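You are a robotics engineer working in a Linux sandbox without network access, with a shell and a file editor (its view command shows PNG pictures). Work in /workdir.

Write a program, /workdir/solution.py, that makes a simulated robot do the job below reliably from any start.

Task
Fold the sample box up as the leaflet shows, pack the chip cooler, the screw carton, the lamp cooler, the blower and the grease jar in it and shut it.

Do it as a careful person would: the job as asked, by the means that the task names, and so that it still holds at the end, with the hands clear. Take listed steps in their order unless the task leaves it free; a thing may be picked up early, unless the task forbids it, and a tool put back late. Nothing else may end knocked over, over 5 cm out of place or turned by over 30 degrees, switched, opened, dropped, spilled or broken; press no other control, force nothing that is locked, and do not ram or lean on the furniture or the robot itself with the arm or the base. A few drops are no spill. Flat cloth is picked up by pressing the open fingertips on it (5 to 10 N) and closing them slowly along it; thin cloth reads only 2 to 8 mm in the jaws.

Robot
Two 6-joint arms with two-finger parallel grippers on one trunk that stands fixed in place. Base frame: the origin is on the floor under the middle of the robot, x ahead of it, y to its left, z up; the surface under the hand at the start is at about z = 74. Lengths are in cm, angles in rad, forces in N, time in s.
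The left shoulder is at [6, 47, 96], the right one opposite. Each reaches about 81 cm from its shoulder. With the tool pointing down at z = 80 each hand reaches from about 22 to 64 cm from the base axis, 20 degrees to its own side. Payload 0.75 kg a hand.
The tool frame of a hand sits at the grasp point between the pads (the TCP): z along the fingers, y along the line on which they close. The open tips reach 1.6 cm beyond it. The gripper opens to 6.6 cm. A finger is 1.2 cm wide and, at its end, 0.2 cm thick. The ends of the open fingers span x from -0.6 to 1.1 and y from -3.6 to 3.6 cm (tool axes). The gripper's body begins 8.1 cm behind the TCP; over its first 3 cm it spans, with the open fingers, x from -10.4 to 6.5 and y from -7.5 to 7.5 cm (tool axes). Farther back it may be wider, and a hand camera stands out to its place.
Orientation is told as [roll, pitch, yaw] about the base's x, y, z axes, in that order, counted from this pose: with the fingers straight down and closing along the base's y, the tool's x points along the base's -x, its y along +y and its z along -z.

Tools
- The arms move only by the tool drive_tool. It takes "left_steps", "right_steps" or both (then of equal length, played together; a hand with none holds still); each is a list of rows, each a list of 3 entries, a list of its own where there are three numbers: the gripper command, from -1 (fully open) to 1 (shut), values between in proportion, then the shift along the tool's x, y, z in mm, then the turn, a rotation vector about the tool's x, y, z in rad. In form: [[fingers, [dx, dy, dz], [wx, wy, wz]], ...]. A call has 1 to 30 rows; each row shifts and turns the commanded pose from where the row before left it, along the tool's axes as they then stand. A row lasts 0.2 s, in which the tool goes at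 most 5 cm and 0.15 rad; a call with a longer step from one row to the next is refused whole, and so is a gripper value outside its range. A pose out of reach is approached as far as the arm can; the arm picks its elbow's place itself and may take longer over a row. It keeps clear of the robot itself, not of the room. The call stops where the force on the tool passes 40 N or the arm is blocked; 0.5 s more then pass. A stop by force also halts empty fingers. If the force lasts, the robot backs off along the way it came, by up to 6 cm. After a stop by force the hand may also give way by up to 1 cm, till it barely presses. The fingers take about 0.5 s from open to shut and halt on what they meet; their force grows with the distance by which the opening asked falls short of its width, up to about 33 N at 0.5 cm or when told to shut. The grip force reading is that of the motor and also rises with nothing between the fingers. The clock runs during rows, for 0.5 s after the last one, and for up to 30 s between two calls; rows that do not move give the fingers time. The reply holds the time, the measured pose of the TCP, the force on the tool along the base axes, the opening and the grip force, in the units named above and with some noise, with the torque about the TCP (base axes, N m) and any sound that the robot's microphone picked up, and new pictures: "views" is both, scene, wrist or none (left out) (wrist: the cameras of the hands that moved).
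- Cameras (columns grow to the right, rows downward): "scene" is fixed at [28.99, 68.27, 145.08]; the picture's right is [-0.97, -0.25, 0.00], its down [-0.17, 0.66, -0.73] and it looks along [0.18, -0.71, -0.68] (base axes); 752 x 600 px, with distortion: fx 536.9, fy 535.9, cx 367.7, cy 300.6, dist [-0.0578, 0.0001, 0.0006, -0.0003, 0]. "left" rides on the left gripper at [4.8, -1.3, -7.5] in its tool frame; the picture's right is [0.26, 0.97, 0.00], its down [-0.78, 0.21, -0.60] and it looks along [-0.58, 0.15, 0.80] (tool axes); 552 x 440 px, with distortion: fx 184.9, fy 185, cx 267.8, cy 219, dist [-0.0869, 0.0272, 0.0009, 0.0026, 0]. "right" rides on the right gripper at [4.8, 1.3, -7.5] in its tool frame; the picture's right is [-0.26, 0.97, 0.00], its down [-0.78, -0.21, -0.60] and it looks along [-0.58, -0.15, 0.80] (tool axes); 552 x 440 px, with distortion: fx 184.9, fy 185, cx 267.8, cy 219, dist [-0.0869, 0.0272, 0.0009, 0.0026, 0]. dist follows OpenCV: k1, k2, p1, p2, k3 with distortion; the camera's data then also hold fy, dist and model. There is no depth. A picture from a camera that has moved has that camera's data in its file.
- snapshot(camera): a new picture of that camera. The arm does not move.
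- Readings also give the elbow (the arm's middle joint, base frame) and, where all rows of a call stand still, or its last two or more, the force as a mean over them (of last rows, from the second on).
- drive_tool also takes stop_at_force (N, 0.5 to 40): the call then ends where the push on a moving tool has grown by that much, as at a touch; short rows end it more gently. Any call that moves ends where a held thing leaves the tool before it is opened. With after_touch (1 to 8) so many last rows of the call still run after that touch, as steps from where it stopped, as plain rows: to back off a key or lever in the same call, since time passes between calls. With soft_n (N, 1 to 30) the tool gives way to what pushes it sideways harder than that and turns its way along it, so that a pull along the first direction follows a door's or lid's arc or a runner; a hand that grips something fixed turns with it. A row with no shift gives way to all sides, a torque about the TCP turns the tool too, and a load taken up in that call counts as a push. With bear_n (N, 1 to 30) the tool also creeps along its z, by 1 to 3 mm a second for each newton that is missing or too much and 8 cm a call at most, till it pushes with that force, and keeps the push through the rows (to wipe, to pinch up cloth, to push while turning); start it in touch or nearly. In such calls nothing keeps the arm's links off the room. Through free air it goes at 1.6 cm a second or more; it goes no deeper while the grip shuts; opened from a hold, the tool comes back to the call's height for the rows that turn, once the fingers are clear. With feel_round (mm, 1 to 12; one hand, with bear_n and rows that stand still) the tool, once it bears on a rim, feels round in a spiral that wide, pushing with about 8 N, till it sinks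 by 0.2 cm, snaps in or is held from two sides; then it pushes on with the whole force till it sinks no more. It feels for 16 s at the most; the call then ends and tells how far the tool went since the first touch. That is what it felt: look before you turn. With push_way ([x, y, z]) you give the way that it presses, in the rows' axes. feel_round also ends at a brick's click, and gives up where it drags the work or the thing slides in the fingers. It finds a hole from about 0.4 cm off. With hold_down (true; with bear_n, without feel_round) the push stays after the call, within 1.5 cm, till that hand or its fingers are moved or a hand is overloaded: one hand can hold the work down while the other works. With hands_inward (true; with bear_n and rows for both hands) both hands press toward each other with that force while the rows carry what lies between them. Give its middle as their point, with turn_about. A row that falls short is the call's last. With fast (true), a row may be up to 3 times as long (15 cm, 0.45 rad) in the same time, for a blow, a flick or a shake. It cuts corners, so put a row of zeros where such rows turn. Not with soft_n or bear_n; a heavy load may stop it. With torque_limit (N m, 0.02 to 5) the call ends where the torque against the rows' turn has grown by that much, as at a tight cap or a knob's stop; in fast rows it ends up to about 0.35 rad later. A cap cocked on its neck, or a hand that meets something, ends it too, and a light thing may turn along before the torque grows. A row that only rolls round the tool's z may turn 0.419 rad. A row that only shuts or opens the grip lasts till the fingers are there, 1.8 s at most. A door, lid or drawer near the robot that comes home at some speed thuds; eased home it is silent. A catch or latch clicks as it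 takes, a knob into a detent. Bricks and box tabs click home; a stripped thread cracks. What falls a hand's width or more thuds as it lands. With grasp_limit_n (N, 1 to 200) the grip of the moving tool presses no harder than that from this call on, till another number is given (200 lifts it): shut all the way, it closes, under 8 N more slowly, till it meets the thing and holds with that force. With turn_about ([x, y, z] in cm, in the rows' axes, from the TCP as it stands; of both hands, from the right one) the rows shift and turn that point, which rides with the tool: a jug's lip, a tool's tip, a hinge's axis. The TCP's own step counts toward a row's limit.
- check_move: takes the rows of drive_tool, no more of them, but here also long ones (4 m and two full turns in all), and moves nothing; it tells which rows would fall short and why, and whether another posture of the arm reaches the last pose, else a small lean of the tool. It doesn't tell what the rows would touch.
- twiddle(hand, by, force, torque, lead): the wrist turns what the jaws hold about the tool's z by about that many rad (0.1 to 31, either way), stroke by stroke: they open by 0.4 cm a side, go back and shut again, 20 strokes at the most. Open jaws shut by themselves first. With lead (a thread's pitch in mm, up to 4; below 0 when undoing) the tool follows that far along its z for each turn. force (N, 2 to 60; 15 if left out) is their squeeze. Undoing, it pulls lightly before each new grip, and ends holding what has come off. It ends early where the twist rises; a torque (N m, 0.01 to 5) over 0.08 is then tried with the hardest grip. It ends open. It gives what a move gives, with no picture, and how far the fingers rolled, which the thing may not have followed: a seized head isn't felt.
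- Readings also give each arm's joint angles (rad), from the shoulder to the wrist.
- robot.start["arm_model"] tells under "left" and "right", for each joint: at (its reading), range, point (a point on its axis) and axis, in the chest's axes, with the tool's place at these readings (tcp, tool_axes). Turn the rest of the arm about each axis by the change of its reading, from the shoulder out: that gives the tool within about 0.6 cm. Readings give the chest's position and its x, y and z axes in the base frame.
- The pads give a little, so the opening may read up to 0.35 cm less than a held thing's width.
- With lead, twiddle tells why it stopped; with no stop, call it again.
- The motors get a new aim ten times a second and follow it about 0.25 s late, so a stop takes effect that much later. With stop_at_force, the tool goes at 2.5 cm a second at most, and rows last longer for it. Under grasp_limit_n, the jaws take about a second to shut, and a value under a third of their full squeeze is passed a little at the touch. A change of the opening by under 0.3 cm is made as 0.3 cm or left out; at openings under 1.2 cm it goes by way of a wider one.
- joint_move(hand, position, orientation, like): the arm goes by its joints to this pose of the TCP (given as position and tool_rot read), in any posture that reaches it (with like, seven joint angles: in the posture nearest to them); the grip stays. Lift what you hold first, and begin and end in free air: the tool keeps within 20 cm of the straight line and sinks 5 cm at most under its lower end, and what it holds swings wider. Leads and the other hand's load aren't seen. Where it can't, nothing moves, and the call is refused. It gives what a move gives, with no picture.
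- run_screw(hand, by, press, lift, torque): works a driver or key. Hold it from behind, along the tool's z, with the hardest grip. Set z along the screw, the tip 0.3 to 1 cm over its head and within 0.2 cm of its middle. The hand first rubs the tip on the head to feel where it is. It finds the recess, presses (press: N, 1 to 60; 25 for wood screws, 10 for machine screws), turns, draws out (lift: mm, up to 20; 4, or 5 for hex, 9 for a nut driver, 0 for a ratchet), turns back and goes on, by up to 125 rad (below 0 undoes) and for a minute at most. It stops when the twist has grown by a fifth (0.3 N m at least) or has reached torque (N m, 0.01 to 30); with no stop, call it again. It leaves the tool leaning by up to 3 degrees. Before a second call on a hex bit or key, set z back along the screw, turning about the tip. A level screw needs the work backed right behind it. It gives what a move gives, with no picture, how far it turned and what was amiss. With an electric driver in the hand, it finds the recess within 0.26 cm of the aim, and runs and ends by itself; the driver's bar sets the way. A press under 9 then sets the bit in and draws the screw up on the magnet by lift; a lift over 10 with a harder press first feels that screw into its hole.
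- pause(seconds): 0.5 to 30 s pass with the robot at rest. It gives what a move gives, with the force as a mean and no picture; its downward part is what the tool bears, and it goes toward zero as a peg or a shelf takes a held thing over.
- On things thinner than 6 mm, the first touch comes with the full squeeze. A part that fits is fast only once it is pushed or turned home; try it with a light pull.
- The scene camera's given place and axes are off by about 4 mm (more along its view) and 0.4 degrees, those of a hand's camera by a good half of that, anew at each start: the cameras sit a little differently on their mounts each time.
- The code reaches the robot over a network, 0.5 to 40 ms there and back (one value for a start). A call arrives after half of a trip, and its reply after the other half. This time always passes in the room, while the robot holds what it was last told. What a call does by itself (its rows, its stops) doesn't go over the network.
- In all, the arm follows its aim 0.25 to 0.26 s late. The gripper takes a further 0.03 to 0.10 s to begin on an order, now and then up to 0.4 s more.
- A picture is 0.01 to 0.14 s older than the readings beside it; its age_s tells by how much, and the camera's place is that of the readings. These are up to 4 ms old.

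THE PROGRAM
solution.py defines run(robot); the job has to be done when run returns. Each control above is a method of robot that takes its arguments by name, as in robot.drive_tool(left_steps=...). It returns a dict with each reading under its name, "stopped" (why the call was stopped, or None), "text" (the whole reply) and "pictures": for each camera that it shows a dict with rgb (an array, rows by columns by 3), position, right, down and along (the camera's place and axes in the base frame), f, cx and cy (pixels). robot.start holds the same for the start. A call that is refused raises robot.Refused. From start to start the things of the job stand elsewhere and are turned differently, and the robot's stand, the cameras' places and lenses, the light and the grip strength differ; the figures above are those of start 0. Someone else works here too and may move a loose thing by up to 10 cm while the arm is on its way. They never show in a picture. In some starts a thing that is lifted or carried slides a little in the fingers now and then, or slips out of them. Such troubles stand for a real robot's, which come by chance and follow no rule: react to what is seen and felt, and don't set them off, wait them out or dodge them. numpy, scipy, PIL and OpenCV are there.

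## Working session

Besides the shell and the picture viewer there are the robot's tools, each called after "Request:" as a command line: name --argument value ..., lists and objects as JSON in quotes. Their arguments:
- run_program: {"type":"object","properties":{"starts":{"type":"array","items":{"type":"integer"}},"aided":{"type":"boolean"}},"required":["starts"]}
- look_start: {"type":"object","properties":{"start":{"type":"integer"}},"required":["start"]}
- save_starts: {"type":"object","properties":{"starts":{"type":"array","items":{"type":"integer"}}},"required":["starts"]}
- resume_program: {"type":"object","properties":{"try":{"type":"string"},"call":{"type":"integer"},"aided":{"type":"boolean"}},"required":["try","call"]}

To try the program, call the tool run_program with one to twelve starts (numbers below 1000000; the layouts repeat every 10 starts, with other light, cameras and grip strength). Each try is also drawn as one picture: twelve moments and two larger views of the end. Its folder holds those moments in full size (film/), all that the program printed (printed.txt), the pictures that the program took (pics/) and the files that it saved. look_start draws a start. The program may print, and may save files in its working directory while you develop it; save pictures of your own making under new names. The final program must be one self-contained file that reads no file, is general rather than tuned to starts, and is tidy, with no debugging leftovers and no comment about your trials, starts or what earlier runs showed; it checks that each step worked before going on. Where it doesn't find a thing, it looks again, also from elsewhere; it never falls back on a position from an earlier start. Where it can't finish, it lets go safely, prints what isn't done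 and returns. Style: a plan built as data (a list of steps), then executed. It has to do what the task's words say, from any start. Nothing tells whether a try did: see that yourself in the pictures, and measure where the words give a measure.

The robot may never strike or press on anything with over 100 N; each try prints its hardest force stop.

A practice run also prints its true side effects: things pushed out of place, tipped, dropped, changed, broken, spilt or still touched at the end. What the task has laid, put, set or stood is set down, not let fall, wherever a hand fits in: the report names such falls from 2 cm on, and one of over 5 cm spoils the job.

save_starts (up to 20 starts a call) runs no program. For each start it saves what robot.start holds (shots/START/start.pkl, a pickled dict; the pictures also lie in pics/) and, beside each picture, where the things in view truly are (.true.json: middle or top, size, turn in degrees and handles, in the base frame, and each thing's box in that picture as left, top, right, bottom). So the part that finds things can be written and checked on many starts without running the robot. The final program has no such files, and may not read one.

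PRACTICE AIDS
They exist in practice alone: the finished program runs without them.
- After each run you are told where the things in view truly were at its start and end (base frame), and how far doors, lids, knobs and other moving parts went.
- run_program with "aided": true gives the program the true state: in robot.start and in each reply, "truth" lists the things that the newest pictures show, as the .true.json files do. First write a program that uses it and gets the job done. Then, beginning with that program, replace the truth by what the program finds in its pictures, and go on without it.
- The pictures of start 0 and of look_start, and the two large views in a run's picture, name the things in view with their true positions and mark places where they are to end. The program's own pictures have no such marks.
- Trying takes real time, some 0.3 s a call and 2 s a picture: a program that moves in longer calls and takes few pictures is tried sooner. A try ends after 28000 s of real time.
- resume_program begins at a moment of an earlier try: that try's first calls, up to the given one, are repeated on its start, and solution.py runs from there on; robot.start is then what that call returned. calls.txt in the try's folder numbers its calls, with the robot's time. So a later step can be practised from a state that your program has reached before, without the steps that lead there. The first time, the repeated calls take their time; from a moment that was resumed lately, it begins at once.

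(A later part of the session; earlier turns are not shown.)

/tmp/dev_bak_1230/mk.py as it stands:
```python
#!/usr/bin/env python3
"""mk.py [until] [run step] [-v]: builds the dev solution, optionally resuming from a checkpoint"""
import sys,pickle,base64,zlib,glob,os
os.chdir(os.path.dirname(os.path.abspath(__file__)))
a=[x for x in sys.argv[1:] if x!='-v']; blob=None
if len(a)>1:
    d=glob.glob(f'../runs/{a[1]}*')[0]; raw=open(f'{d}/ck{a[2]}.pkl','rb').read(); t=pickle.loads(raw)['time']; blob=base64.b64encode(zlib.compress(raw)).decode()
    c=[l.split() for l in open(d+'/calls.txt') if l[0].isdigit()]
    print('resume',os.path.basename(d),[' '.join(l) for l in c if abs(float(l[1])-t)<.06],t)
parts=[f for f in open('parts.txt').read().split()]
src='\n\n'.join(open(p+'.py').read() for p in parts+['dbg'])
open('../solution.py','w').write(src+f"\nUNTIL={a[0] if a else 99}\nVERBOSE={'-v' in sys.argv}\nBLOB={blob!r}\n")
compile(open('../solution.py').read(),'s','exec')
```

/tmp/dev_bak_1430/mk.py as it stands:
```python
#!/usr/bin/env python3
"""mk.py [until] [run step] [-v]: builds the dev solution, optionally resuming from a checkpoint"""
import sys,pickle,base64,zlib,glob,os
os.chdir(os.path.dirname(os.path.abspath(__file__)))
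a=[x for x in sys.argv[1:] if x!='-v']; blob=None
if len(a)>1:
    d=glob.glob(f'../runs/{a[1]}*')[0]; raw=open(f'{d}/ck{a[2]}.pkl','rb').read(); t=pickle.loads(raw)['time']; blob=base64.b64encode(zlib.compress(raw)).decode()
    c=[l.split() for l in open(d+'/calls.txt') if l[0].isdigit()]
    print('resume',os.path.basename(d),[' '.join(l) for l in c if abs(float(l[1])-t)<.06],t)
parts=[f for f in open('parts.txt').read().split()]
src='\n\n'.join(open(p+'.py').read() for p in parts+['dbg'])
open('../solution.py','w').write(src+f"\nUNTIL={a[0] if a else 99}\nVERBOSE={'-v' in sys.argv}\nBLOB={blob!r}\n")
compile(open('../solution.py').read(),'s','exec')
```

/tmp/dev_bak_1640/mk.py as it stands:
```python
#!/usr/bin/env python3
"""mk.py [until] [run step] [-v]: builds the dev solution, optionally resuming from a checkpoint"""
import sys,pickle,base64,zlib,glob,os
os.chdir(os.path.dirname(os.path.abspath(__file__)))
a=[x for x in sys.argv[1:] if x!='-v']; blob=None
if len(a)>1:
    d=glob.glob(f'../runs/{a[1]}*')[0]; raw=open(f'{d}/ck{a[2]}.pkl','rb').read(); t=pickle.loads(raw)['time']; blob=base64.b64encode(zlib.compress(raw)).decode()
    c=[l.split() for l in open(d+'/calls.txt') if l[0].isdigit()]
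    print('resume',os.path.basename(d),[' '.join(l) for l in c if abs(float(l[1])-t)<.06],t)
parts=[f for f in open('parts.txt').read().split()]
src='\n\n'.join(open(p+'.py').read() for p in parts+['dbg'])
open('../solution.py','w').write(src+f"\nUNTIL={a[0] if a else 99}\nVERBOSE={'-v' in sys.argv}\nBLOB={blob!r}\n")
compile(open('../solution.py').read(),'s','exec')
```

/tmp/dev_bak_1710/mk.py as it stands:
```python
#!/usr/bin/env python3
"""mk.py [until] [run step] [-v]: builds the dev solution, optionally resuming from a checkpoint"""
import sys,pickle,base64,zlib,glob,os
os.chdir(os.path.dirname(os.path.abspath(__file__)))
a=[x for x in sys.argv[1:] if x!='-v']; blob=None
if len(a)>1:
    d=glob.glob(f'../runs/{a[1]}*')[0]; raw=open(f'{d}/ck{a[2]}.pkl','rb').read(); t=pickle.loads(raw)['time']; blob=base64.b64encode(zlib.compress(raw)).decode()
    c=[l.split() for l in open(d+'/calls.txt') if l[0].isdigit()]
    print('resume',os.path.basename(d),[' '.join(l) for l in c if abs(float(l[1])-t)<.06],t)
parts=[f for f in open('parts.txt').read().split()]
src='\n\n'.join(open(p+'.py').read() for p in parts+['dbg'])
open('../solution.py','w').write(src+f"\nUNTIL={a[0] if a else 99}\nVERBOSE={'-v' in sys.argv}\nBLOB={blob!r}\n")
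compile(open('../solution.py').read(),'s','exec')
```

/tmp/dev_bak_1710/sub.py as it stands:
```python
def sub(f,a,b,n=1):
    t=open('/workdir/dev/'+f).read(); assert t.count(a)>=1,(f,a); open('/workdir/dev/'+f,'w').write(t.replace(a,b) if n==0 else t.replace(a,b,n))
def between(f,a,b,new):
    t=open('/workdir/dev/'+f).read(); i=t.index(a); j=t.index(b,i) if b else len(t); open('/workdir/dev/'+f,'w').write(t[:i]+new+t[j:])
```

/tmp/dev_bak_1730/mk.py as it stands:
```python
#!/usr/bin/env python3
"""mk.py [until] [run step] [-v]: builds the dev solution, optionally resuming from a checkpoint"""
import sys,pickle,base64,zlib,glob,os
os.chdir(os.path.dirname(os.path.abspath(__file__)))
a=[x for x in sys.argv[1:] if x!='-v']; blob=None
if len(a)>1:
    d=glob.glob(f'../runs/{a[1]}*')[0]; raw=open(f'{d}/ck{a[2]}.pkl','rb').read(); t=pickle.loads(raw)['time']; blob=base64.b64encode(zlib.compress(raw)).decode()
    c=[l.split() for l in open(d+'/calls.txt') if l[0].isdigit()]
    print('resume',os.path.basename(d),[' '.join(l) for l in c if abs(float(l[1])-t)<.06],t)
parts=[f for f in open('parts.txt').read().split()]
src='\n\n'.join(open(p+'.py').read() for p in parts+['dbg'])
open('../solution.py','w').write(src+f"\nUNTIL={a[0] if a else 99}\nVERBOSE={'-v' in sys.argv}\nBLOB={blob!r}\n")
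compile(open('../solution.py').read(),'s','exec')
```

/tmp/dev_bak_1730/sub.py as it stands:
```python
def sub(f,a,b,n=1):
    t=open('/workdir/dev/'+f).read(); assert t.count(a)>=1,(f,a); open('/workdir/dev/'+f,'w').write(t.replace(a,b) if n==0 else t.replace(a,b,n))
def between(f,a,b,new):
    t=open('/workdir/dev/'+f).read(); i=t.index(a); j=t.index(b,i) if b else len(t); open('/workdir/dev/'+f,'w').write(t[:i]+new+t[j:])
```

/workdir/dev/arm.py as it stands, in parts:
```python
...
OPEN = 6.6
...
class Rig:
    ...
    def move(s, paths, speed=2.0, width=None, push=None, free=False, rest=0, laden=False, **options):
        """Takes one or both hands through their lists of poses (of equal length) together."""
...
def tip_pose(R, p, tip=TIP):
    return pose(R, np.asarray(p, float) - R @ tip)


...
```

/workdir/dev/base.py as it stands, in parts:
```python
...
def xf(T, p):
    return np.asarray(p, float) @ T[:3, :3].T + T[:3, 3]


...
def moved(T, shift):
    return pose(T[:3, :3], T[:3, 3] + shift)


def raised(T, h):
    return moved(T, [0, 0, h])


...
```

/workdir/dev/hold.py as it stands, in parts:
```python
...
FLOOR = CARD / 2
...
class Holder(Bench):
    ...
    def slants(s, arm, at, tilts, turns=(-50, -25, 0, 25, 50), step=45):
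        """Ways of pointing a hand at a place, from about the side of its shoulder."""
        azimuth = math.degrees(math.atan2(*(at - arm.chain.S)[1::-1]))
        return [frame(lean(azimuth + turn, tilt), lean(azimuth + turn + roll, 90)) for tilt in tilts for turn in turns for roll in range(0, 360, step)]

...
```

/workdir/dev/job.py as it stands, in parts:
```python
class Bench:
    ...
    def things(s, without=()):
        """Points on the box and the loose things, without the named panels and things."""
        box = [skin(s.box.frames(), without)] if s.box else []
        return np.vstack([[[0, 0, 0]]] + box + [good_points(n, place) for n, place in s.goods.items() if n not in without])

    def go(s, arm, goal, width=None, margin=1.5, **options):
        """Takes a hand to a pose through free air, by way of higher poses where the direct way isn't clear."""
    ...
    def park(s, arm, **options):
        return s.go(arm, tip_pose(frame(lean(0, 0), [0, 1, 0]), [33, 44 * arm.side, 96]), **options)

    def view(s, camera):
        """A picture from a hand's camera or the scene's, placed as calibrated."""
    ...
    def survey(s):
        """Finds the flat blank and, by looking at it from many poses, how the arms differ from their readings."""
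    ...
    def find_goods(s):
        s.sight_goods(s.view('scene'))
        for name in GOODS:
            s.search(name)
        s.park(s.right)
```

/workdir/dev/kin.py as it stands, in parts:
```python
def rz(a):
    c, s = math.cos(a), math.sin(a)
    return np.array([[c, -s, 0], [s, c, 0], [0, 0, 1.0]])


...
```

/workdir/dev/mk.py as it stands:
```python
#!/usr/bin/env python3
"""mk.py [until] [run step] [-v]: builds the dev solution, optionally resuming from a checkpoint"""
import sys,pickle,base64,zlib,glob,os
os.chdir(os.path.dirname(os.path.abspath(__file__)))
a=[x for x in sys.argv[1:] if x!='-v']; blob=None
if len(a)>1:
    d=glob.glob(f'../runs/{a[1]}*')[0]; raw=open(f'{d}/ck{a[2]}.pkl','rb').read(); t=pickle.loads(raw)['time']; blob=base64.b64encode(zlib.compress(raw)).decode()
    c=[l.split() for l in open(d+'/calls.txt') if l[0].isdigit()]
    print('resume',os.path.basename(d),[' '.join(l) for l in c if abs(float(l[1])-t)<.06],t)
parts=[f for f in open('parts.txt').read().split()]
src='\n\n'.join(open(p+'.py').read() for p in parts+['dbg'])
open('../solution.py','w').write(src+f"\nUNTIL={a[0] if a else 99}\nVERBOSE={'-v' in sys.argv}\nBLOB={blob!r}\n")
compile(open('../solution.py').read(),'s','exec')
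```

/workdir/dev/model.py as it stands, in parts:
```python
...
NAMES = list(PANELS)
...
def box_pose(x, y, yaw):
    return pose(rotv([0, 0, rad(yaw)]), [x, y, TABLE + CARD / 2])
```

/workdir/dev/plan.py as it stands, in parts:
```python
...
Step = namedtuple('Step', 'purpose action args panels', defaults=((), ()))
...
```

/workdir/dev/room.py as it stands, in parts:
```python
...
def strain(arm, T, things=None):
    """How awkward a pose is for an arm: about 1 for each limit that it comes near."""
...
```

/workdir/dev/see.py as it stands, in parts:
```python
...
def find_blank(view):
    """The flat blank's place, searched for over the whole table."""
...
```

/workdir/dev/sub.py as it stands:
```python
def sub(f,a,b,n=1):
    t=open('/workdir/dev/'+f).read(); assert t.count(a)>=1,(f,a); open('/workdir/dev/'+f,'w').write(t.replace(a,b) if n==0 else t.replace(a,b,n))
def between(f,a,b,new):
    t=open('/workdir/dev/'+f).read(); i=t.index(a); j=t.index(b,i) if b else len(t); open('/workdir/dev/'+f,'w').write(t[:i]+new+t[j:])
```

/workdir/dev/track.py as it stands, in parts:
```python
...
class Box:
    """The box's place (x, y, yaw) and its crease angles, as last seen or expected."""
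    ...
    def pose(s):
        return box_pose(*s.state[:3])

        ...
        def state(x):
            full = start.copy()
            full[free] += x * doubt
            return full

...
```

```bash
cd /workdir/dev; cat > exp.py <<'EOF'
TARGETS={(41.3,3.5,4):(43.5,3,24),(42,3.9,13):(45,7.5,29),(45.5,3.9,0):(48.5,1.5,18),(47.7,5.3,-3):(49,8.5,4),(43.1,4.1,-23):(40.5,4,-31),
 (41.3,7,-9):(39.3,9,0),(42.6,2.2,-15):(40,0.5,-12),(46,6.7,-11):(42,8.5,-26),(43.2,5.6,6):(42.5,1,19),(44.3,5.5,-1):(47,8,24)}
PUSHES=[((-9.75,-17),(1,0)),((9.75,-17),(-1,0)),((15.27,5),(-1,0)),((15.27,-6),(-1,0)),((-15.27,5),(1,0)),((13.97,24),(-1,0)),((-13.97,24),(1,0)),
 ((0,34.35),(0,-1)),((6,34.35),(0,-1)),((-6,34.35),(0,-1)),((0,-19.42),(0,1)),((8.5,-19.42),(0,1)),((-8.5,-19.42),(0,1))]
def rearrange(s):
    s.survey(); s.find_goods()
    goal=np.array(TARGETS[min(TARGETS,key=lambda k:np.abs(np.array(k)-s.box.state[:3]).sum())],float)
    def after(p,n,d):
        r=np.array(p)-[0,6.5]; w=(r[0]*n[1]-r[1]*n[0])/14.0**2; k=d/(1+w*w*14.0**2)
        T=s.box.pose@pose(np.eye(3),[k*n[0],6.5+k*n[1],0])@pose(rz(k*w),[0,0,0])@pose(np.eye(3),[0,-6.5,0])
        return np.array([T[0,3],T[1,3],s.box.state[2]+math.degrees(k*w)])
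    err=lambda x:np.linalg.norm((x-goal)*[1,1,0.4])
    for it in range(8):
        if err(s.box.state[:3])<1.2: break
        opts=[]
        for p,n in PUSHES:
            a=xf(s.box.pose,[p[0]-1.4*n[0],p[1]-1.4*n[1],-FLOOR]); way=s.box.pose[:3,:2]@n
            if a[0]<31.3 or cdist([a],s.things(NAMES)).min()<2.5: continue
            for d in (1,2,3,4.5,6,8):
                if (a+way*(d+1.2))[0]>31.3: opts.append((err(after(p,n,d)),d,p,n,a,way))
        for e,d,p,n,a,way in sorted(opts,key=lambda o:o[0]):
            arm=s.left if a[1]>3 else s.right
            c,R=min(((strain(arm,tip_pose(R,a))+strain(arm,tip_pose(R,a+way*d))+3*(1+R[2,2]),R) for R in s.slants(arm,a,(0,15,30))),key=lambda o:o[0])
            if c<1.5: break
        T=tip_pose(R,a)
        s.go(arm,raised(T,5),width=0); s.rig.move({arm:raised(T,1)}); s.rig.move({arm:T},speed=0.5,push={arm:[0,0,-8]})
        s.rig.move({arm:moved(T,way*(d+1.5))},speed=0.8,rest=1,laden=True); s.rig.move({arm:raised(arm.aim,6)},push={arm:[0,0,0]}); s.park(arm,width=OPEN)
        v=s.view('scene'); B=box_pose(*find_blank(v)); s.box=Box(find_blank(v))
    print('blank now at',np.round(s.box.state[:3],1),'for',goal,'after',it)
    for a in (s.left,s.right): a.offsets,a.shift,a.mount=np.zeros(6),np.zeros(3),np.eye(4)
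    s.box=s.scene=None; s.goods={}
PLAN=[Step('x',rearrange)]+PLAN
EOF
echo "$(cat parts.main) exp" > parts.txt; ./mk.py 8; cp parts.main parts.txt
```

```text
(no output)
```

Request:
run_program --starts '[311,318]' --aided true

```text
start 311: the program ran to its end; ended at 530 s after 260 calls; force stops 8, the hardest at 41 N; side effects: none; picture: runs/124_start311/film.png
truly, at the start (base frame, cm): sample box middle [42.0, 3.9, 74.1], turned 13.0 degrees; chip cooler middle [36.5, -21.9, 75.2], turned -65.0 degrees; sample box inside top [42.0, 4.0, 74.3], turned 13.0 degrees; screw carton middle [42.6, -34.2, 75.1], turned -107.0 degrees; lamp cooler middle [46.3, -25.4, 75.2], turned -98.0 degrees; blower middle [60.3, -19.6, 75.0], turned -125.0 degrees; grease jar middle [57.0, -35.9, 75.4], turned -105.0 degrees; sample box left side middle [29.6, 1.0, 74.1], turned to 0.0 degrees (shut 90.0, open 0.0); sample box left front ear middle [32.1, -9.9, 74.1], turned to -0.0 degrees (shut 90.0, open 0.0); sample box left back ear middle [27.1, 11.9, 74.1], turned to 0.0 degrees (shut 90.0, open 0.0); sample box front wall middle [44.5, -7.1, 74.1], turned to -0.0 degrees (shut 90.0, open 0.0); sample box back wall middle [39.5, 14.8, 74.1], turned to -0.0 degrees (shut 90.0, open 0.0); sample box wall top middle [45.2, -9.9, 74.1], turned to -0.0 degrees (shut 90.0, open 0.0); sample box inner wall middle [45.8, -12.6, 74.1], turned to -0.0 degrees (shut 90.0, open 0.0); sample box left lid wing middle [25.6, 23.0, 74.1], turned to 0.0 degrees (shut 90.0, open 0.0); sample box right side middle [54.4, 6.7, 74.1], turned to 0.0 degrees (shut 90.0, open 0.0)
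truly, at the end (base frame, cm): sample box middle [40.2, 9.8, 74.2], turned 1.0 degrees; chip cooler middle [36.5, -21.9, 75.2], turned -65.0 degrees; sample box inside top [40.2, 10.0, 74.3], turned 1.0 degrees; screw carton middle [42.6, -34.2, 75.1], turned -107.0 degrees; lamp cooler middle [46.3, -25.4, 75.2], turned -98.0 degrees; blower middle [60.3, -19.6, 75.0], turned -125.0 degrees; grease jar middle [57.0, -35.9, 75.4], turned -105.0 degrees; sample box left side middle [29.7, 9.6, 76.7], turned to 83.6 degrees (shut 90.0, open 0.0); sample box left back ear middle [29.5, 20.8, 76.7], turned to -1.0 degrees (shut 90.0, open 0.0); sample box left front ear middle [29.8, -1.6, 76.7], turned to -1.1 degrees (shut 90.0, open 0.0); sample box back wall middle [40.0, 21.0, 74.2], turned to 0.0 degrees (shut 90.0, open 0.0); sample box front wall middle [40.3, -1.4, 74.2], turned to 0.3 degrees (shut 90.0, open 0.0); sample box wall top middle [40.4, -4.3, 74.2], turned to 0.2 degrees (shut 90.0, open 0.0); sample box right side middle [50.5, 10.0, 76.7], turned to 84.6 degrees (shut 90.0, open 0.0); sample box inner wall middle [40.4, -7.1, 74.2], turned to 0.1 degrees (shut 90.0, open 0.0); sample box left lid wing middle [28.1, 31.9, 74.1], turned to -0.0 degrees (shut 90.0, open 0.0)
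truly, parts that move: sample box left side turns from 90 (shut) to 0 (open) degrees: 0 at the start, 0 to 140.4 on the way, 83.6 at the end; sample box left front ear turns from 90 (shut) to 0 (open) degrees: -0 at the start, -9 to -0 on the way, -1.1 at the end; sample box left back ear turns from 90 (shut) to 0 (open) degrees: 0 at the start, -9.2 to 0 on the way, -1 at the end; sample box front wall turns from 90 (shut) to 0 (open) degrees: -0 at the start, -0 to 3.1 on the way, 0.3 at the end; sample box back wall turns from 90 (shut) to 0 (open) degrees: -0 at the start, -1.8 to 8.1 on the way, 0 at the end; sample box wall top turns from 90 (shut) to 0 (open) degrees: -0 at the start, -0 to 0.3 on the way, 0.2 at the end; sample box inner wall turns from 90 (shut) to 0 (open) degrees: -0 at the start, -0 to 0.1 on the way, 0.1 at the end; sample box left lid wing turns from 90 (shut) to 0 (open) degrees: 0 at the start, 0 to 0 on the way, -0 at the end
blank now at [41.6  3.8 12.6] for [45.   7.5 29. ] after 7

start 318: the program ran to its end; ended at 582 s after 296 calls; force stops 6, the hardest at 48 N; side effects: none; picture: runs/124_start318/film.png
truly, at the start (base frame, cm): sample box middle [43.1, 4.1, 74.1], turned -23.0 degrees; chip cooler middle [35.2, -19.4, 75.2], turned -79.0 degrees; sample box inside top [43.1, 4.2, 74.3], turned -23.0 degrees; screw carton middle [37.5, -32.5, 75.1], turned -84.0 degrees; lamp cooler middle [45.8, -23.9, 75.2], turned -129.0 degrees; blower middle [62.5, -19.5, 75.0], turned -63.0 degrees; grease jar middle [51.0, -33.5, 75.4], turned -76.0 degrees; sample box left front ear middle [27.0, -1.3, 74.1], turned to -0.0 degrees (shut 90.0, open 0.0); sample box left side middle [31.4, 9.0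, 74.1], turned to 0.0 degrees (shut 90.0, open 0.0); sample box inner wall middle [36.5, -11.5, 74.1], turned to -0.0 degrees (shut 90.0, open 0.0); sample box front wall middle [38.7, -6.3, 74.1], turned to -0.0 degrees (shut 90.0, open 0.0); sample box wall top middle [37.6, -8.9, 74.1], turned to -0.0 degrees (shut 90.0, open 0.0); sample box left back ear middle [35.7, 19.3, 74.1], turned to 0.0 degrees (shut 90.0, open 0.0); sample box right front ear middle [50.4, -11.2, 74.1], turned to -0.0 degrees (shut 90.0, open 0.0); sample box back wall middle [47.5, 14.4, 74.1], turned to -0.0 degrees (shut 90.0, open 0.0); sample box right side middle [54.8, -0.9, 74.1], turned to 0.0 degrees (shut 90.0, open 0.0)
truly, at the end (base frame, cm): sample box middle [40.2, 9.4, 74.2], turned 1.0 degrees; chip cooler middle [35.1, -19.8, 75.2], turned -83.0 degrees; sample box inside top [40.2, 9.6, 74.3], turned 1.0 degrees; screw carton middle [37.5, -32.5, 75.1], turned -84.0 degrees; lamp cooler middle [45.8, -23.9, 75.2], turned -129.0 degrees; blower middle [62.5, -19.5, 75.0], turned -63.0 degrees; grease jar middle [51.0, -33.5, 75.4], turned -76.0 degrees; sample box left side middle [29.8, 9.3, 76.7], turned to 82.5 degrees (shut 90.0, open 0.0); sample box left back ear middle [29.5, 20.4, 76.7], turned to -0.9 degrees (shut 90.0, open 0.0); sample box left front ear middle [29.9, -2.0, 76.7], turned to -1.0 degrees (shut 90.0, open 0.0); sample box back wall middle [40.1, 20.7, 74.2], turned to -0.1 degrees (shut 90.0, open 0.0); sample box front wall middle [40.4, -1.8, 74.2], turned to 0.2 degrees (shut 90.0, open 0.0); sample box wall top middle [40.4, -4.7, 74.2], turned to 0.0 degrees (shut 90.0, open 0.0); sample box right side middle [50.7, 9.6, 76.7],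 turned to 83.3 degrees (shut 90.0, open 0.0); sample box inner wall middle [40.5, -7.5, 74.2], turned to 0.0 degrees (shut 90.0, open 0.0); sample box left lid wing middle [28.2, 31.5, 74.2], turned to 0.0 degrees (shut 90.0, open 0.0)
truly, parts that move: sample box left front ear turns from 90 (shut) to 0 (open) degrees: -0 at the start, -6 to 0.1 on the way, -1 at the end; sample box left side turns from 90 (shut) to 0 (open) degrees: 0 at the start, -0.1 to 138.6 on the way, 82.5 at the end; sample box inner wall turns from 90 (shut) to 0 (open) degrees: -0 at the start, -0 to 0.1 on the way, 0 at the end; sample box front wall turns from 90 (shut) to 0 (open) degrees: -0 at the start, -0 to 4.1 on the way, 0.2 at the end; sample box wall top turns from 90 (shut) to 0 (open) degrees: -0 at the start, -0 to 0.1 on the way, 0 at the end; sample box left back ear turns from 90 (shut) to 0 (open) degrees: 0 at the start, -6.2 to 0.1 on the way, -0.9 at the end; sample box right front ear turns from 90 (shut) to 0 (open) degrees: -0 at the start, -9.3 to 3.6 on the way, -1.1 at the end; sample box back wall turns from 90 (shut) to 0 (open) degrees: -0 at the start, -1.5 to 8 on the way, -0.1 at the end
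blank now at [ 39.5   4.1 -29.1] for [ 40.5   4.  -31. ] after 7
```

```bash
cd /workdir/dev; cp /tmp/final_v1.py ../solution.py; for s in 311 318; do grep -E " == |STOP|SETBACK|stance" ../runs/124_start$s/notes.txt | cut -c1-135; echo; done
```

```text
0 == 0 rearrange
123 STOP drive_tool stopped in row 3 (right hand): the force on the tool passed its limit  [-1.  1. -3.] [3. 5. 5.]
142 STOP drive_tool stopped in row 3 (right hand): the force on the tool passed its limit  [-3.  0. -2.] [8. 9. 4.]
160 STOP drive_tool stopped in row 3 (right hand): the force on the tool passed its limit  [ 4. -1.  2.] [8. 8. 4.]
178 STOP drive_tool stopped in row 3 (right hand): the force on the tool passed its limit  [ 1. -0.  0.] [5. 6. 1.]
197 STOP drive_tool stopped in row 3 (right hand): the force on the tool passed its limit  [ 0. -0.  0.] [7. 8. 4.]
215 STOP drive_tool stopped in row 3 (right hand): the force on the tool passed its limit  [1. 0. 0.] [5. 6. 7.]
233 STOP drive_tool stopped in row 4 (right hand): the force on the tool passed its limit  [0. 1. 0.] [7. 8. 5.]
251 STOP drive_tool stopped in row 3 (right hand): the force on the tool passed its limit  [0. 0. 0.] [-12.  -8.  13.]
259 == 1 survey
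367 == 2 find_goods
374 == 3 crease_far (41, 9, -22)
374 stance (0, -1) 2.6
436 == 4 turn_side near
464 == 5 lift_far 44
482 == 6 turn_side far
511 == 7 move_box (40, 10, 0)

0 == 0 rearrange
155 STOP drive_tool stopped in row 4 (left hand): the force on the tool passed its limit a [ 5. -2.  6.] [-0. -1. -1.]
180 STOP drive_tool stopped in row 4 (left hand): the force on the tool passed its limit a [ 5. -2.  6.] [4. 1. 3.]
204 STOP drive_tool stopped in row 5 (left hand): the force on the tool passed its limit a [ 6. -1.  5.] [1. 1. 0.]
229 STOP drive_tool stopped in row 5 (left hand): the force on the tool passed its limit a [ 5. -2.  4.] [ 1. -0. -0.]
253 STOP drive_tool stopped in row 4 (left hand): the force on the tool passed its limit a [ 4. -2.  5.] [ 0.  0. -1.]
277 STOP drive_tool stopped in row 5 (left hand): the force on the tool passed its limit a [ 5. -2.  4.] [-1. -0. -0.]
289 == 1 survey
386 == 2 find_goods
392 == 3 crease_far (41, 9, -22)
392 stance (3, -1) 2.1
432 stance (1.5, -1) 2.2
488 == 4 turn_side near
515 == 5 lift_far 44
533 == 6 turn_side far
563 == 7 move_box (40, 10, 0)
```

```bash
cd /workdir/dev; python3 - <<'EOF'
import sys; sys.path.insert(0,'/workdir/dev')
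from sub import *
sub('exp.py',"if a[0]<31.3 or","if a[0]<33.5 or (p,n) in bad or")
sub('exp.py',"    for it in range(8):\n","    bad=[]\n    for it in range(8):\n")
sub('exp.py',"+3*(1+R[2,2]),R)","+3*(1+R[2,2])+6*max(0,R[:,2]@way+0.1),R)")
sub('exp.py',"push={arm:[0,0,-8]}","push={arm:[0,0,-5]}")
sub('exp.py',"        s.rig.move({arm:moved(T,way*(d+1.5))},speed=0.8,rest=1,laden=True);","        bad+=[(p,n)]*bool(s.rig.move({arm:moved(T,way*(d+1.5))},speed=0.8,rest=1,laden=True)['stopped']);")
sub('exp.py',"(47.7,5.3,-3):(49,8.5,4)","(47.7,5.3,-3):(45,4,28)")
EOF
echo "$(cat parts.main) exp" > parts.txt; ./mk.py 8; cp parts.main parts.txt
```

```text
(no output)
```

Request:
run_program --starts '[312,315,317]' --aided true

```text
start 312: the program ran to its end; ended at 532 s after 257 calls; force stops 2, the hardest at 40 N; side effects: none; picture: runs/125_start312/film.png
truly, at the start (base frame, cm): sample box middle [45.5, 3.9, 74.1], turned 0.0 degrees; chip cooler middle [34.9, -27.6, 75.2], turned -71.0 degrees; sample box inside top [45.5, 4.0, 74.3], turned 0.0 degrees; screw carton middle [46.1, -31.2, 75.1], turned -122.0 degrees; lamp cooler middle [48.9, -22.2, 75.2], turned -76.0 degrees; blower middle [59.6, -18.5, 75.0], turned -126.0 degrees; grease jar middle [57.7, -33.8, 75.4], turned -109.0 degrees; sample box left side middle [32.8, 3.9, 74.1], turned to 0.0 degrees (shut 90.0, open 0.0); sample box inner wall middle [45.5, -13.1, 74.1], turned to -0.0 degrees (shut 90.0, open 0.0); sample box left front ear middle [32.8, -7.4, 74.1], turned to -0.0 degrees (shut 90.0, open 0.0); sample box wall top middle [45.5, -10.3, 74.1], turned to -0.0 degrees (shut 90.0, open 0.0); sample box left back ear middle [32.9, 15.1, 74.1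], turned to 0.0 degrees (shut 90.0, open 0.0); sample box front wall middle [45.5, -7.4, 74.1], turned to -0.0 degrees (shut 90.0, open 0.0); sample box back wall middle [45.6, 15.1, 74.1], turned to -0.0 degrees (shut 90.0, open 0.0); sample box left lid wing middle [33.9, 26.1, 74.1], turned to 0.0 degrees (shut 90.0, open 0.0); sample box right front ear middle [58.2, -7.4, 74.1], turned to -0.0 degrees (shut 90.0, open 0.0)
truly, at the end (base frame, cm): sample box middle [39.9, 9.5, 74.2], turned 1.0 degrees; chip cooler middle [34.9, -27.6, 75.2], turned -71.0 degrees; sample box inside top [39.9, 9.7, 74.3], turned 1.0 degrees; screw carton middle [46.1, -31.2, 75.1], turned -122.0 degrees; lamp cooler middle [49.1, -23.6, 75.2], turned -81.0 degrees; blower middle [59.7, -19.9, 75.0], turned -130.0 degrees; grease jar middle [57.7, -33.8, 75.4], turned -109.0 degrees; sample box left side middle [29.4, 9.4, 76.7], turned to 84.0 degrees (shut 90.0, open 0.0); sample box left back ear middle [29.2, 20.5, 76.7], turned to -1.0 degrees (shut 90.0, open 0.0); sample box left front ear middle [29.6, -1.9, 76.7], turned to -0.9 degrees (shut 90.0, open 0.0); sample box back wall middle [39.7, 20.8, 74.2], turned to -0.0 degrees (shut 90.0, open 0.0); sample box front wall middle [40.0, -1.7, 74.2], turned to 0.2 degrees (shut 90.0, open 0.0); sample box wall top middle [40.1, -4.6, 74.2], turned to -0.0 degrees (shut 90.0, open 0.0); sample box right side middle [50.3, 9.7, 76.7], turned to 84.4 degrees (shut 90.0, open 0.0); sample box inner wall middle [40.1, -7.4, 74.2], turned to 0.0 degrees (shut 90.0, open 0.0); sample box left lid wing middle [27.8, 31.6, 74.2], turned to 0.0 degrees (shut 90.0, open 0.0)
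truly, parts that move: sample box left side turns from 90 (shut) to 0 (open) degrees: 0 at the start, 0 to 141 on the way, 84 at the end; sample box inner wall turns from 90 (shut) to 0 (open) degrees: -0 at the start, -0 to -0 on the way, 0 at the end; sample box left front ear turns from 90 (shut) to 0 (open) degrees: -0 at the start, -10.4 to -0 on the way, -0.9 at the end; sample box wall top turns from 90 (shut) to 0 (open) degrees: -0 at the start, -0 to -0 on the way, -0 at the end; sample box left back ear turns from 90 (shut) to 0 (open) degrees: 0 at the start, -10.6 to 0 on the way, -1 at the end; sample box front wall turns from 90 (shut) to 0 (open) degrees: -0 at the start, -0 to 3.5 on the way, 0.2 at the end; sample box back wall turns from 90 (shut) to 0 (open) degrees: -0 at the start, -1.5 to 8.6 on the way, -0 at the end; sample box left lid wing turns from 90 (shut) to 0 (open) degrees: 0 at the start, 0 to 0 on the way, 0 at the end
blank now at [48.6 -0.2 23. ] for [48.5  1.5 18. ] after 7

start 315: the program ran to its end; ended at 539 s after 264 calls; force stops 2, the hardest at 40 N; side effects: none; picture: runs/125_start315/film.png
truly, at the start (base frame, cm): sample box middle [44.3, 5.5, 74.1], turned -1.0 degrees; chip cooler middle [40.8, -25.3, 75.2], turned -91.0 degrees; sample box inside top [44.3, 5.7, 74.3], turned -1.0 degrees; screw carton middle [49.3, -33.8, 75.1], turned -88.0 degrees; lamp cooler middle [49.5, -19.9, 75.2], turned -71.0 degrees; blower middle [60.0, -19.5, 75.0], turned -92.0 degrees; grease jar middle [48.3, -26.9, 75.4], turned -87.0 degrees; sample box left side middle [31.6, 5.6, 74.1], turned to 0.0 degrees (shut 90.0, open 0.0); sample box left back ear middle [31.8, 16.8, 74.1], turned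 to 0.0 degrees (shut 90.0, open 0.0); sample box left front ear middle [31.5, -5.6, 74.1], turned to -0.0 degrees (shut 90.0, open 0.0); sample box inner wall middle [44.1, -11.5, 74.1], turned to -0.0 degrees (shut 90.0, open 0.0); sample box back wall middle [44.5, 16.7, 74.1], turned to -0.0 degrees (shut 90.0, open 0.0); sample box front wall middle [44.2, -5.7, 74.1], turned to -0.0 degrees (shut 90.0, open 0.0); sample box wall top middle [44.2, -8.6, 74.1], turned to -0.0 degrees (shut 90.0, open 0.0); sample box left lid wing middle [32.9, 27.9, 74.1], turned to 0.0 degrees (shut 90.0, open 0.0); sample box lid middle [44.6, 27.4, 74.1], turned to 0.0 degrees (shut 90.0, open 0.0)
truly, at the end (base frame, cm): sample box middle [44.7, 8.9, 74.2], turned 25.0 degrees; chip cooler middle [40.8, -25.3, 75.2], turned -91.0 degrees; sample box inside top [44.6, 9.0, 74.3], turned 25.0 degrees; screw carton middle [49.3, -33.8, 75.1], turned -88.0 degrees; lamp cooler middle [49.5, -19.9, 75.2], turned -71.0 degrees; blower middle [60.0, -19.5, 75.0], turned -92.0 degrees; grease jar middle [48.3, -26.9, 75.4], turned -87.0 degrees; sample box lid flap middle [31.3, 38.1, 74.2], turned to 0.0 degrees (shut 90.0, open 0.0); sample box lid middle [35.5, 28.8, 74.1], turned to -0.0 degrees (shut 90.0, open 0.0); sample box right lid wing middle [46.0, 34.0, 74.2], turned to 0.0 degrees (shut 90.0, open 0.0); sample box left lid wing middle [24.8, 24.2, 74.2], turned to 0.0 degrees (shut 90.0, open 0.0); sample box back wall middle [40.0, 19.1, 74.1], turned to -0.0 degrees (shut 90.0, open 0.0); sample box right back ear middle [51.6, 24.3, 74.2], turned to 0.0 degrees (shut 90.0, open 0.0); sample box left back ear middle [28.5, 13.7, 74.2], turned to 0.0 degrees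 (shut 90.0, open 0.0); sample box right side middle [56.3, 14.2, 74.2], turned to 0.0 degrees (shut 90.0, open 0.0); sample box left front ear middle [37.9, -6.6, 74.2], turned to 0.0 degrees (shut 90.0, open 0.0)
truly, parts that move: sample box left side turns from 90 (shut) to 0 (open) degrees: 0 at the start, 0 to 0 on the way, 0 at the end; sample box left back ear turns from 90 (shut) to 0 (open) degrees: 0 at the start, 0 to 0 on the way, 0 at the end; sample box left front ear turns from 90 (shut) to 0 (open) degrees: -0 at the start, -0 to -0 on the way, 0 at the end; sample box inner wall turns from 90 (shut) to 0 (open) degrees: -0 at the start, -0 to -0 on the way, 0 at the end; sample box back wall turns from 90 (shut) to 0 (open) degrees: -0 at the start, -0 to -0 on the way, -0 at the end; sample box front wall turns from 90 (shut) to 0 (open) degrees: -0 at the start, -0 to 0.1 on the way, 0 at the end; sample box wall top turns from 90 (shut) to 0 (open) degrees: -0 at the start, -0 to -0 on the way, -0 at the end; sample box left lid wing turns from 90 (shut) to 0 (open) degrees: 0 at the start, 0 to 0 on the way, 0 at the end
blank now at [45.2  9.2 25. ] for [47.  8. 24.] after 7
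FAILED 3 a hand was stopped on its way

start 317: the program ran to its end; ended at 770 s after 425 calls; force stops 2, the hardest at 40 N; side effects: none; picture: runs/125_start317/film.png
truly, at the start (base frame, cm): sample box middle [47.7, 5.3, 74.1], turned -3.0 degrees; chip cooler middle [38.0, -20.7, 75.2], turned -107.0 degrees; sample box inside top [47.7, 5.5, 74.3], turned -3.0 degrees; screw carton middle [40.5, -32.7, 75.1], turned -101.0 degrees; lamp cooler middle [49.4, -21.7, 75.2], turned -74.0 degrees; blower middle [57.9, -20.9, 75.0], turned -125.0 degrees; grease jar middle [64.0, -30.4, 75.4], turned -112.0 degrees; sample box left side middle [35.0, 6.0, 74.1], turned to 0.0 degrees (shut 90.0, open 0.0); sample box left back ear middle [35.6, 17.2, 74.1], turned to 0.0 degrees (shut 90.0, open 0.0); sample box left front ear middle [34.4, -5.2, 74.1], turned to -0.0 degrees (shut 90.0, open 0.0); sample box inner wall middle [46.8, -11.6, 74.1], turned to -0.0 degrees (shut 90.0, open 0.0); sample box back wall middle [48.3, 16.5, 74.1], turned to -0.0 degrees (shut 90.0, open 0.0); sample box front wall middle [47.1, -5.9, 74.1], turned to -0.0 degrees (shut 90.0, open 0.0); sample box left lid wing middle [37.3, 28.2, 74.1], turned to 0.0 degrees (shut 90.0, open 0.0); sample box wall top middle [46.9, -8.8, 74.1], turned to -0.0 degrees (shut 90.0, open 0.0); sample box lid middle [48.9, 27.2, 74.1], turned to 0.0 degrees (shut 90.0, open 0.0)
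truly, at the end (base frame, cm): sample box middle [39.6, 9.7, 74.2], turned 1.0 degrees; chip cooler middle [37.9, -21.5, 75.2], turned -109.0 degrees; sample box inside top [39.6, 9.9, 74.3], turned 1.0 degrees; screw carton middle [40.5, -32.7, 75.1], turned -101.0 degrees; lamp cooler middle [49.4, -21.7, 75.2], turned -74.0 degrees; blower middle [57.9, -20.9, 75.0], turned -125.0 degrees; grease jar middle [64.0, -30.4, 75.4], turned -112.0 degrees; sample box left side middle [29.2, 9.6, 76.7], turned to 84.1 degrees (shut 90.0, open 0.0); sample box left back ear middle [29.0, 20.8, 76.7], turned to -1.0 degrees (shut 90.0, open 0.0); sample box left front ear middle [29.3, -1.7, 76.7], turned to -1.0 degrees (shut 90.0, open 0.0); sample box back wall middle [39.5, 21.0, 74.2], turned to -0.0 degrees (shut 90.0, open 0.0); sample box front wall middle [39.8, -1.5, 74.2], turned to 0.3 degrees (shut 90.0, open 0.0); sample box wall top middle [39.8, -4.4, 74.2], turned to 0.0 degrees (shut 90.0, open 0.0); sample box right side middle [50.0, 9.9, 76.7], turned to 84.6 degrees (shut 90.0, open 0.0); sample box inner wall middle [39.9, -7.2, 74.2], turned to 0.0 degrees (shut 90.0, open 0.0); sample box left lid wing middle [27.6, 31.8, 74.2], turned to 0.0 degrees (shut 90.0, open 0.0)
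truly, parts that move: sample box left side turns from 90 (shut) to 0 (open) degrees: 0 at the start, -0.3 to 141.3 on the way, 84.1 at the end; sample box left back ear turns from 90 (shut) to 0 (open) degrees: 0 at the start, -11.1 to 0 on the way, -1 at the end; sample box left front ear turns from 90 (shut) to 0 (open) degrees: -0 at the start, -10.9 to 0.2 on the way, -1 at the end; sample box inner wall turns from 90 (shut) to 0 (open) degrees: -0 at the start, -0.1 to -0 on the way, 0 at the end; sample box back wall turns from 90 (shut) to 0 (open) degrees: -0 at the start, -0.7 to 8.7 on the way, -0 at the end; sample box front wall turns from 90 (shut) to 0 (open) degrees: -0 at the start, -0 to 2.9 on the way, 0.3 at the end; sample box left lid wing turns from 90 (shut) to 0 (open) degrees: 0 at the start, -0.3 to 0 on the way, 0 at the end; sample box wall top turns from 90 (shut) to 0 (open) degrees: -0 at the start, -0.1 to -0 on the way, 0 at the end
blank now at [37.5  4.4 26.5] for [45.  4. 28.] after 7
```

```bash
cd /workdir/dev; cp /tmp/final_v1.py ../solution.py; for s in 312 315 317; do grep -E " == |STOP|SETBACK|stance" ../runs/125_start$s/notes.txt | cut -c1-70; echo; done
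```

```text
0 == 0 rearrange
123 STOP drive_tool stopped in row 6 (left hand): the force on the too
228 STOP drive_tool stopped in row 5 (left hand): the force on the too
235 == 1 survey
352 == 2 find_goods
354 == 3 crease_far (41, 9, -22)
354 stance (6, -1) 5.5
383 stance (4.5, -1) 8.0
436 == 4 turn_side near
463 == 5 lift_far 44
471 STOP drive_tool stopped in row 5 (left hand): the held thing left 
484 == 6 turn_side far
513 == 7 move_box (40, 10, 0)

0 == 0 rearrange
190 STOP drive_tool stopped in row 5 (left hand): the force on the too
210 STOP drive_tool stopped in row 4 (right hand): the force on the to
257 == 1 survey
364 == 2 find_goods
371 == 3 crease_far (41, 9, -22)
371 stance (3, -1) 2.0
386 SETBACK a hand was stopped on its way
415 stance (1.5, -1) 2.1
432 SETBACK a hand was stopped on its way
461 stance (3, -1) 2.0
478 SETBACK a hand was stopped on its way
508 stance (1.5, -1) 2.1
525 SETBACK a hand was stopped on its way

0 == 0 rearrange
205 STOP drive_tool stopped in row 4 (right hand): the force on the to
259 == 1 survey
369 == 2 find_goods
376 == 3 crease_far (41, 9, -22)
376 stance (0, -1) 14.1
407 stance (-1.5, -1) 12.9
426 stance (0, -1) 12.1
445 stance (-1.5, -1) 12.7
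464 stance (0, -1) 11.8
484 stance (-1.5, -1) 12.7
531 SETBACK a hand was stopped on its way
560 stance (4.5, -1) 2.1
578 STOP drive_tool stopped in row 7 (left hand): the force on the too
582 SETBACK a hand was stopped on its way
610 stance (3, -1) 2.1
675 == 4 turn_side near
703 == 5 lift_far 44
721 == 6 turn_side far
751 == 7 move_box (40, 10, 0)
```

```bash
cd /workdir; md5sum solution.py /tmp/final_v1.py; cd dev; ls; cat parts.txt; ./nn 125_start315 355 400
```

```text
21fab256509f268f9226e0d1b16332ed  solution.py
21fab256509f268f9226e0d1b16332ed  /tmp/final_v1.py
arm.py
base.py
cam.py
dbg.py
dry.py
exp.py
fin.py
fmt.py
fold.py
goods.py
head.py
hold.py
job.py
kin.py
l
lid.py
main.py
mk.py
model.py
mont.py
n
nn
off.py
old
pack.py
parts.bak
parts.main
parts.txt
plan.py
room.py
see.py
show.py
shut.py
sm
sub.py
track.py
ver.py
walls.py
base kin cam model arm see track goods room job hold fold walls lid pack shut plan
```

```bash
cd /workdir/dev; wc -l base.py kin.py cam.py model.py arm.py see.py track.py goods.py room.py job.py hold.py fold.py walls.py lid.py pack.py shut.py plan.py exp.py; cat nn; cat sm; cat mk.py; cat exp.py
```

```text
    83 base.py
    63 kin.py
    30 cam.py
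    96 model.py
   215 arm.py
   161 see.py
   161 track.py
    87 goods.py
   112 room.py
   193 job.py
   125 hold.py
   194 fold.py
   246 walls.py
   120 lid.py
   125 pack.py
   113 shut.py
    46 plan.py
    33 exp.py
  2203 total
#!/bin/bash
# nn RUN [from [to]]: compact notes between steps
d=$(ls -d /workdir/runs/$1* | tail -1)
sed -n "/== ${2:-0} /,/== ${3:-99} /p" $d/notes.txt | sed -E 's/np.float64//g; s/  */ /g; s/\[ /[/g; s/ \]/]/g; s/ fW1( |$)/ /; s/stopped in row/row/; s/: the force on the tool passed its limit at 40 N.*//; s/look#([0-9]+ [0-9]+ [0-9.]+) \[[^]]*\]/look\1/; s/ (nF|fF|nB|fB)(8[5-9]|9[0-2])//g; s/ n8[89] f8[89]//g; s/ F(89|90) R(7[6-9]|8[01]) I(9[89]|10[0-4])//g' | cut -c1-${W:-170}
#!/usr/bin/env python3
"""sm RUN: one line a start: steps that were unusual, and the end state"""
import sys,glob,re
USUAL=dict(zip(range(23),[130,25,70,32,25,35,24,60,60,14,62,80,46,78,62,28,34,36,33,33,33,12,92]))
for d in sorted(glob.glob(f'/workdir/runs/{sys.argv[1]}*')):
    L=open(d+'/notes.txt').read().splitlines(); out=[]; steps=[(i,l) for i,l in enumerate(L) if ' == ' in l]
    for (i,l),(j,m) in zip(steps,steps[1:]+[(len(L),L[-1])]):
        k=int(l.split()[2]); st=sum(x.split()[1]=='STOP' for x in L[i:j] if 'left the tool' not in x)
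        sb=sum('SETBACK' in x for x in L[i:j]); sl=sum('left the tool' in x for x in L[i:j])*(15<k<22 or k<4); mv=sum(x.split()[1]=='moved' for x in L[i:j]); t=int(m.split()[0])-int(l.split()[0])
        if st+sb+sl+mv or t>USUAL[k]: out.append(f"{k}:{t}"+'!'*st+'#'*sb+'~'*sl+'>'*mv)
    p=open(d+'/printed.txt').read().strip().splitlines(); e=L[-1]; g=re.findall(r'\[([^]]*)\]',e.split('|')[-1]); g=[[float(x) for x in a.split()] for a in g]
    print(d.split('_')[-1],' '.join(out),'|',' '.join(re.findall(r'\b(?:K|L|nW|fW|T)-?\d+',e.split('|')[0])),'in',sum(abs(a[0])<9 and abs(a[1])<7 and a[2]<2 for a in g),p[-1][:90] if p else '')
#!/usr/bin/env python3
"""mk.py [until] [run step] [-v]: builds the dev solution, optionally resuming from a checkpoint"""
import sys,pickle,base64,zlib,glob,os
os.chdir(os.path.dirname(os.path.abspath(__file__)))
a=[x for x in sys.argv[1:] if x!='-v']; blob=None
if len(a)>1:
    d=glob.glob(f'../runs/{a[1]}*')[0]; raw=open(f'{d}/ck{a[2]}.pkl','rb').read(); t=pickle.loads(raw)['time']; blob=base64.b64encode(zlib.compress(raw)).decode()
    c=[l.split() for l in open(d+'/calls.txt') if l[0].isdigit()]
    print('resume',os.path.basename(d),[' '.join(l) for l in c if abs(float(l[1])-t)<.06],t)
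parts=[f for f in open('parts.txt').read().split()]
src='\n\n'.join(open(p+'.py').read() for p in parts+['dbg'])
open('../solution.py','w').write(src+f"\nUNTIL={a[0] if a else 99}\nVERBOSE={'-v' in sys.argv}\nBLOB={blob!r}\n")
compile(open('../solution.py').read(),'s','exec')
TARGETS={(41.3,3.5,4):(43.5,3,24),(42,3.9,13):(45,7.5,29),(45.5,3.9,0):(48.5,1.5,18),(47.7,5.3,-3):(45,4,28),(43.1,4.1,-23):(40.5,4,-31),
 (41.3,7,-9):(39.3,9,0),(42.6,2.2,-15):(40,0.5,-12),(46,6.7,-11):(42,8.5,-26),(43.2,5.6,6):(42.5,1,19),(44.3,5.5,-1):(47,8,24)}
PUSHES=[((-9.75,-17),(1,0)),((9.75,-17),(-1,0)),((15.27,5),(-1,0)),((15.27,-6),(-1,0)),((-15.27,5),(1,0)),((13.97,24),(-1,0)),((-13.97,24),(1,0)),
 ((0,34.35),(0,-1)),((6,34.35),(0,-1)),((-6,34.35),(0,-1)),((0,-19.42),(0,1)),((8.5,-19.42),(0,1)),((-8.5,-19.42),(0,1))]
def rearrange(s):
    s.survey(); s.find_goods()
    goal=np.array(TARGETS[min(TARGETS,key=lambda k:np.abs(np.array(k)-s.box.state[:3]).sum())],float)
    def after(p,n,d):
        r=np.array(p)-[0,6.5]; w=(r[0]*n[1]-r[1]*n[0])/14.0**2; k=d/(1+w*w*14.0**2)
        T=s.box.pose@pose(np.eye(3),[k*n[0],6.5+k*n[1],0])@pose(rz(k*w),[0,0,0])@pose(np.eye(3),[0,-6.5,0])
        return np.array([T[0,3],T[1,3],s.box.state[2]+math.degrees(k*w)])
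    err=lambda x:np.linalg.norm((x-goal)*[1,1,0.4])
    bad=[]
    for it in range(8):
        if err(s.box.state[:3])<1.2: break
        opts=[]
        for p,n in PUSHES:
            a=xf(s.box.pose,[p[0]-1.4*n[0],p[1]-1.4*n[1],-FLOOR]); way=s.box.pose[:3,:2]@n
            if a[0]<33.5 or (p,n) in bad or cdist([a],s.things(NAMES)).min()<2.5: continue
            for d in (1,2,3,4.5,6,8):
                if (a+way*(d+1.2))[0]>31.3: opts.append((err(after(p,n,d)),d,p,n,a,way))
        for e,d,p,n,a,way in sorted(opts,key=lambda o:o[0]):
            arm=s.left if a[1]>3 else s.right
            c,R=min(((strain(arm,tip_pose(R,a))+strain(arm,tip_pose(R,a+way*d))+3*(1+R[2,2])+6*max(0,R[:,2]@way+0.1),R) for R in s.slants(arm,a,(0,15,30))),key=lambda o:o[0])
            if c<1.5: break
        T=tip_pose(R,a)
        s.go(arm,raised(T,5),width=0); s.rig.move({arm:raised(T,1)}); s.rig.move({arm:T},speed=0.5,push={arm:[0,0,-5]})
        bad+=[(p,n)]*bool(s.rig.move({arm:moved(T,way*(d+1.5))},speed=0.8,rest=1,laden=True)['stopped']); s.rig.move({arm:raised(arm.aim,6)},push={arm:[0,0,0]}); s.park(arm,width=OPEN)
        v=s.view('scene'); B=box_pose(*find_blank(v)); s.box=Box(find_blank(v))
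    print('blank now at',np.round(s.box.state[:3],1),'for',goal,'after',it)
    for a in (s.left,s.right): a.offsets,a.shift,a.mount=np.zeros(6),np.zeros(3),np.eye(4)
    s.box=s.scene=None; s.goods={}
PLAN=[Step('x',rearrange)]+PLAN
```

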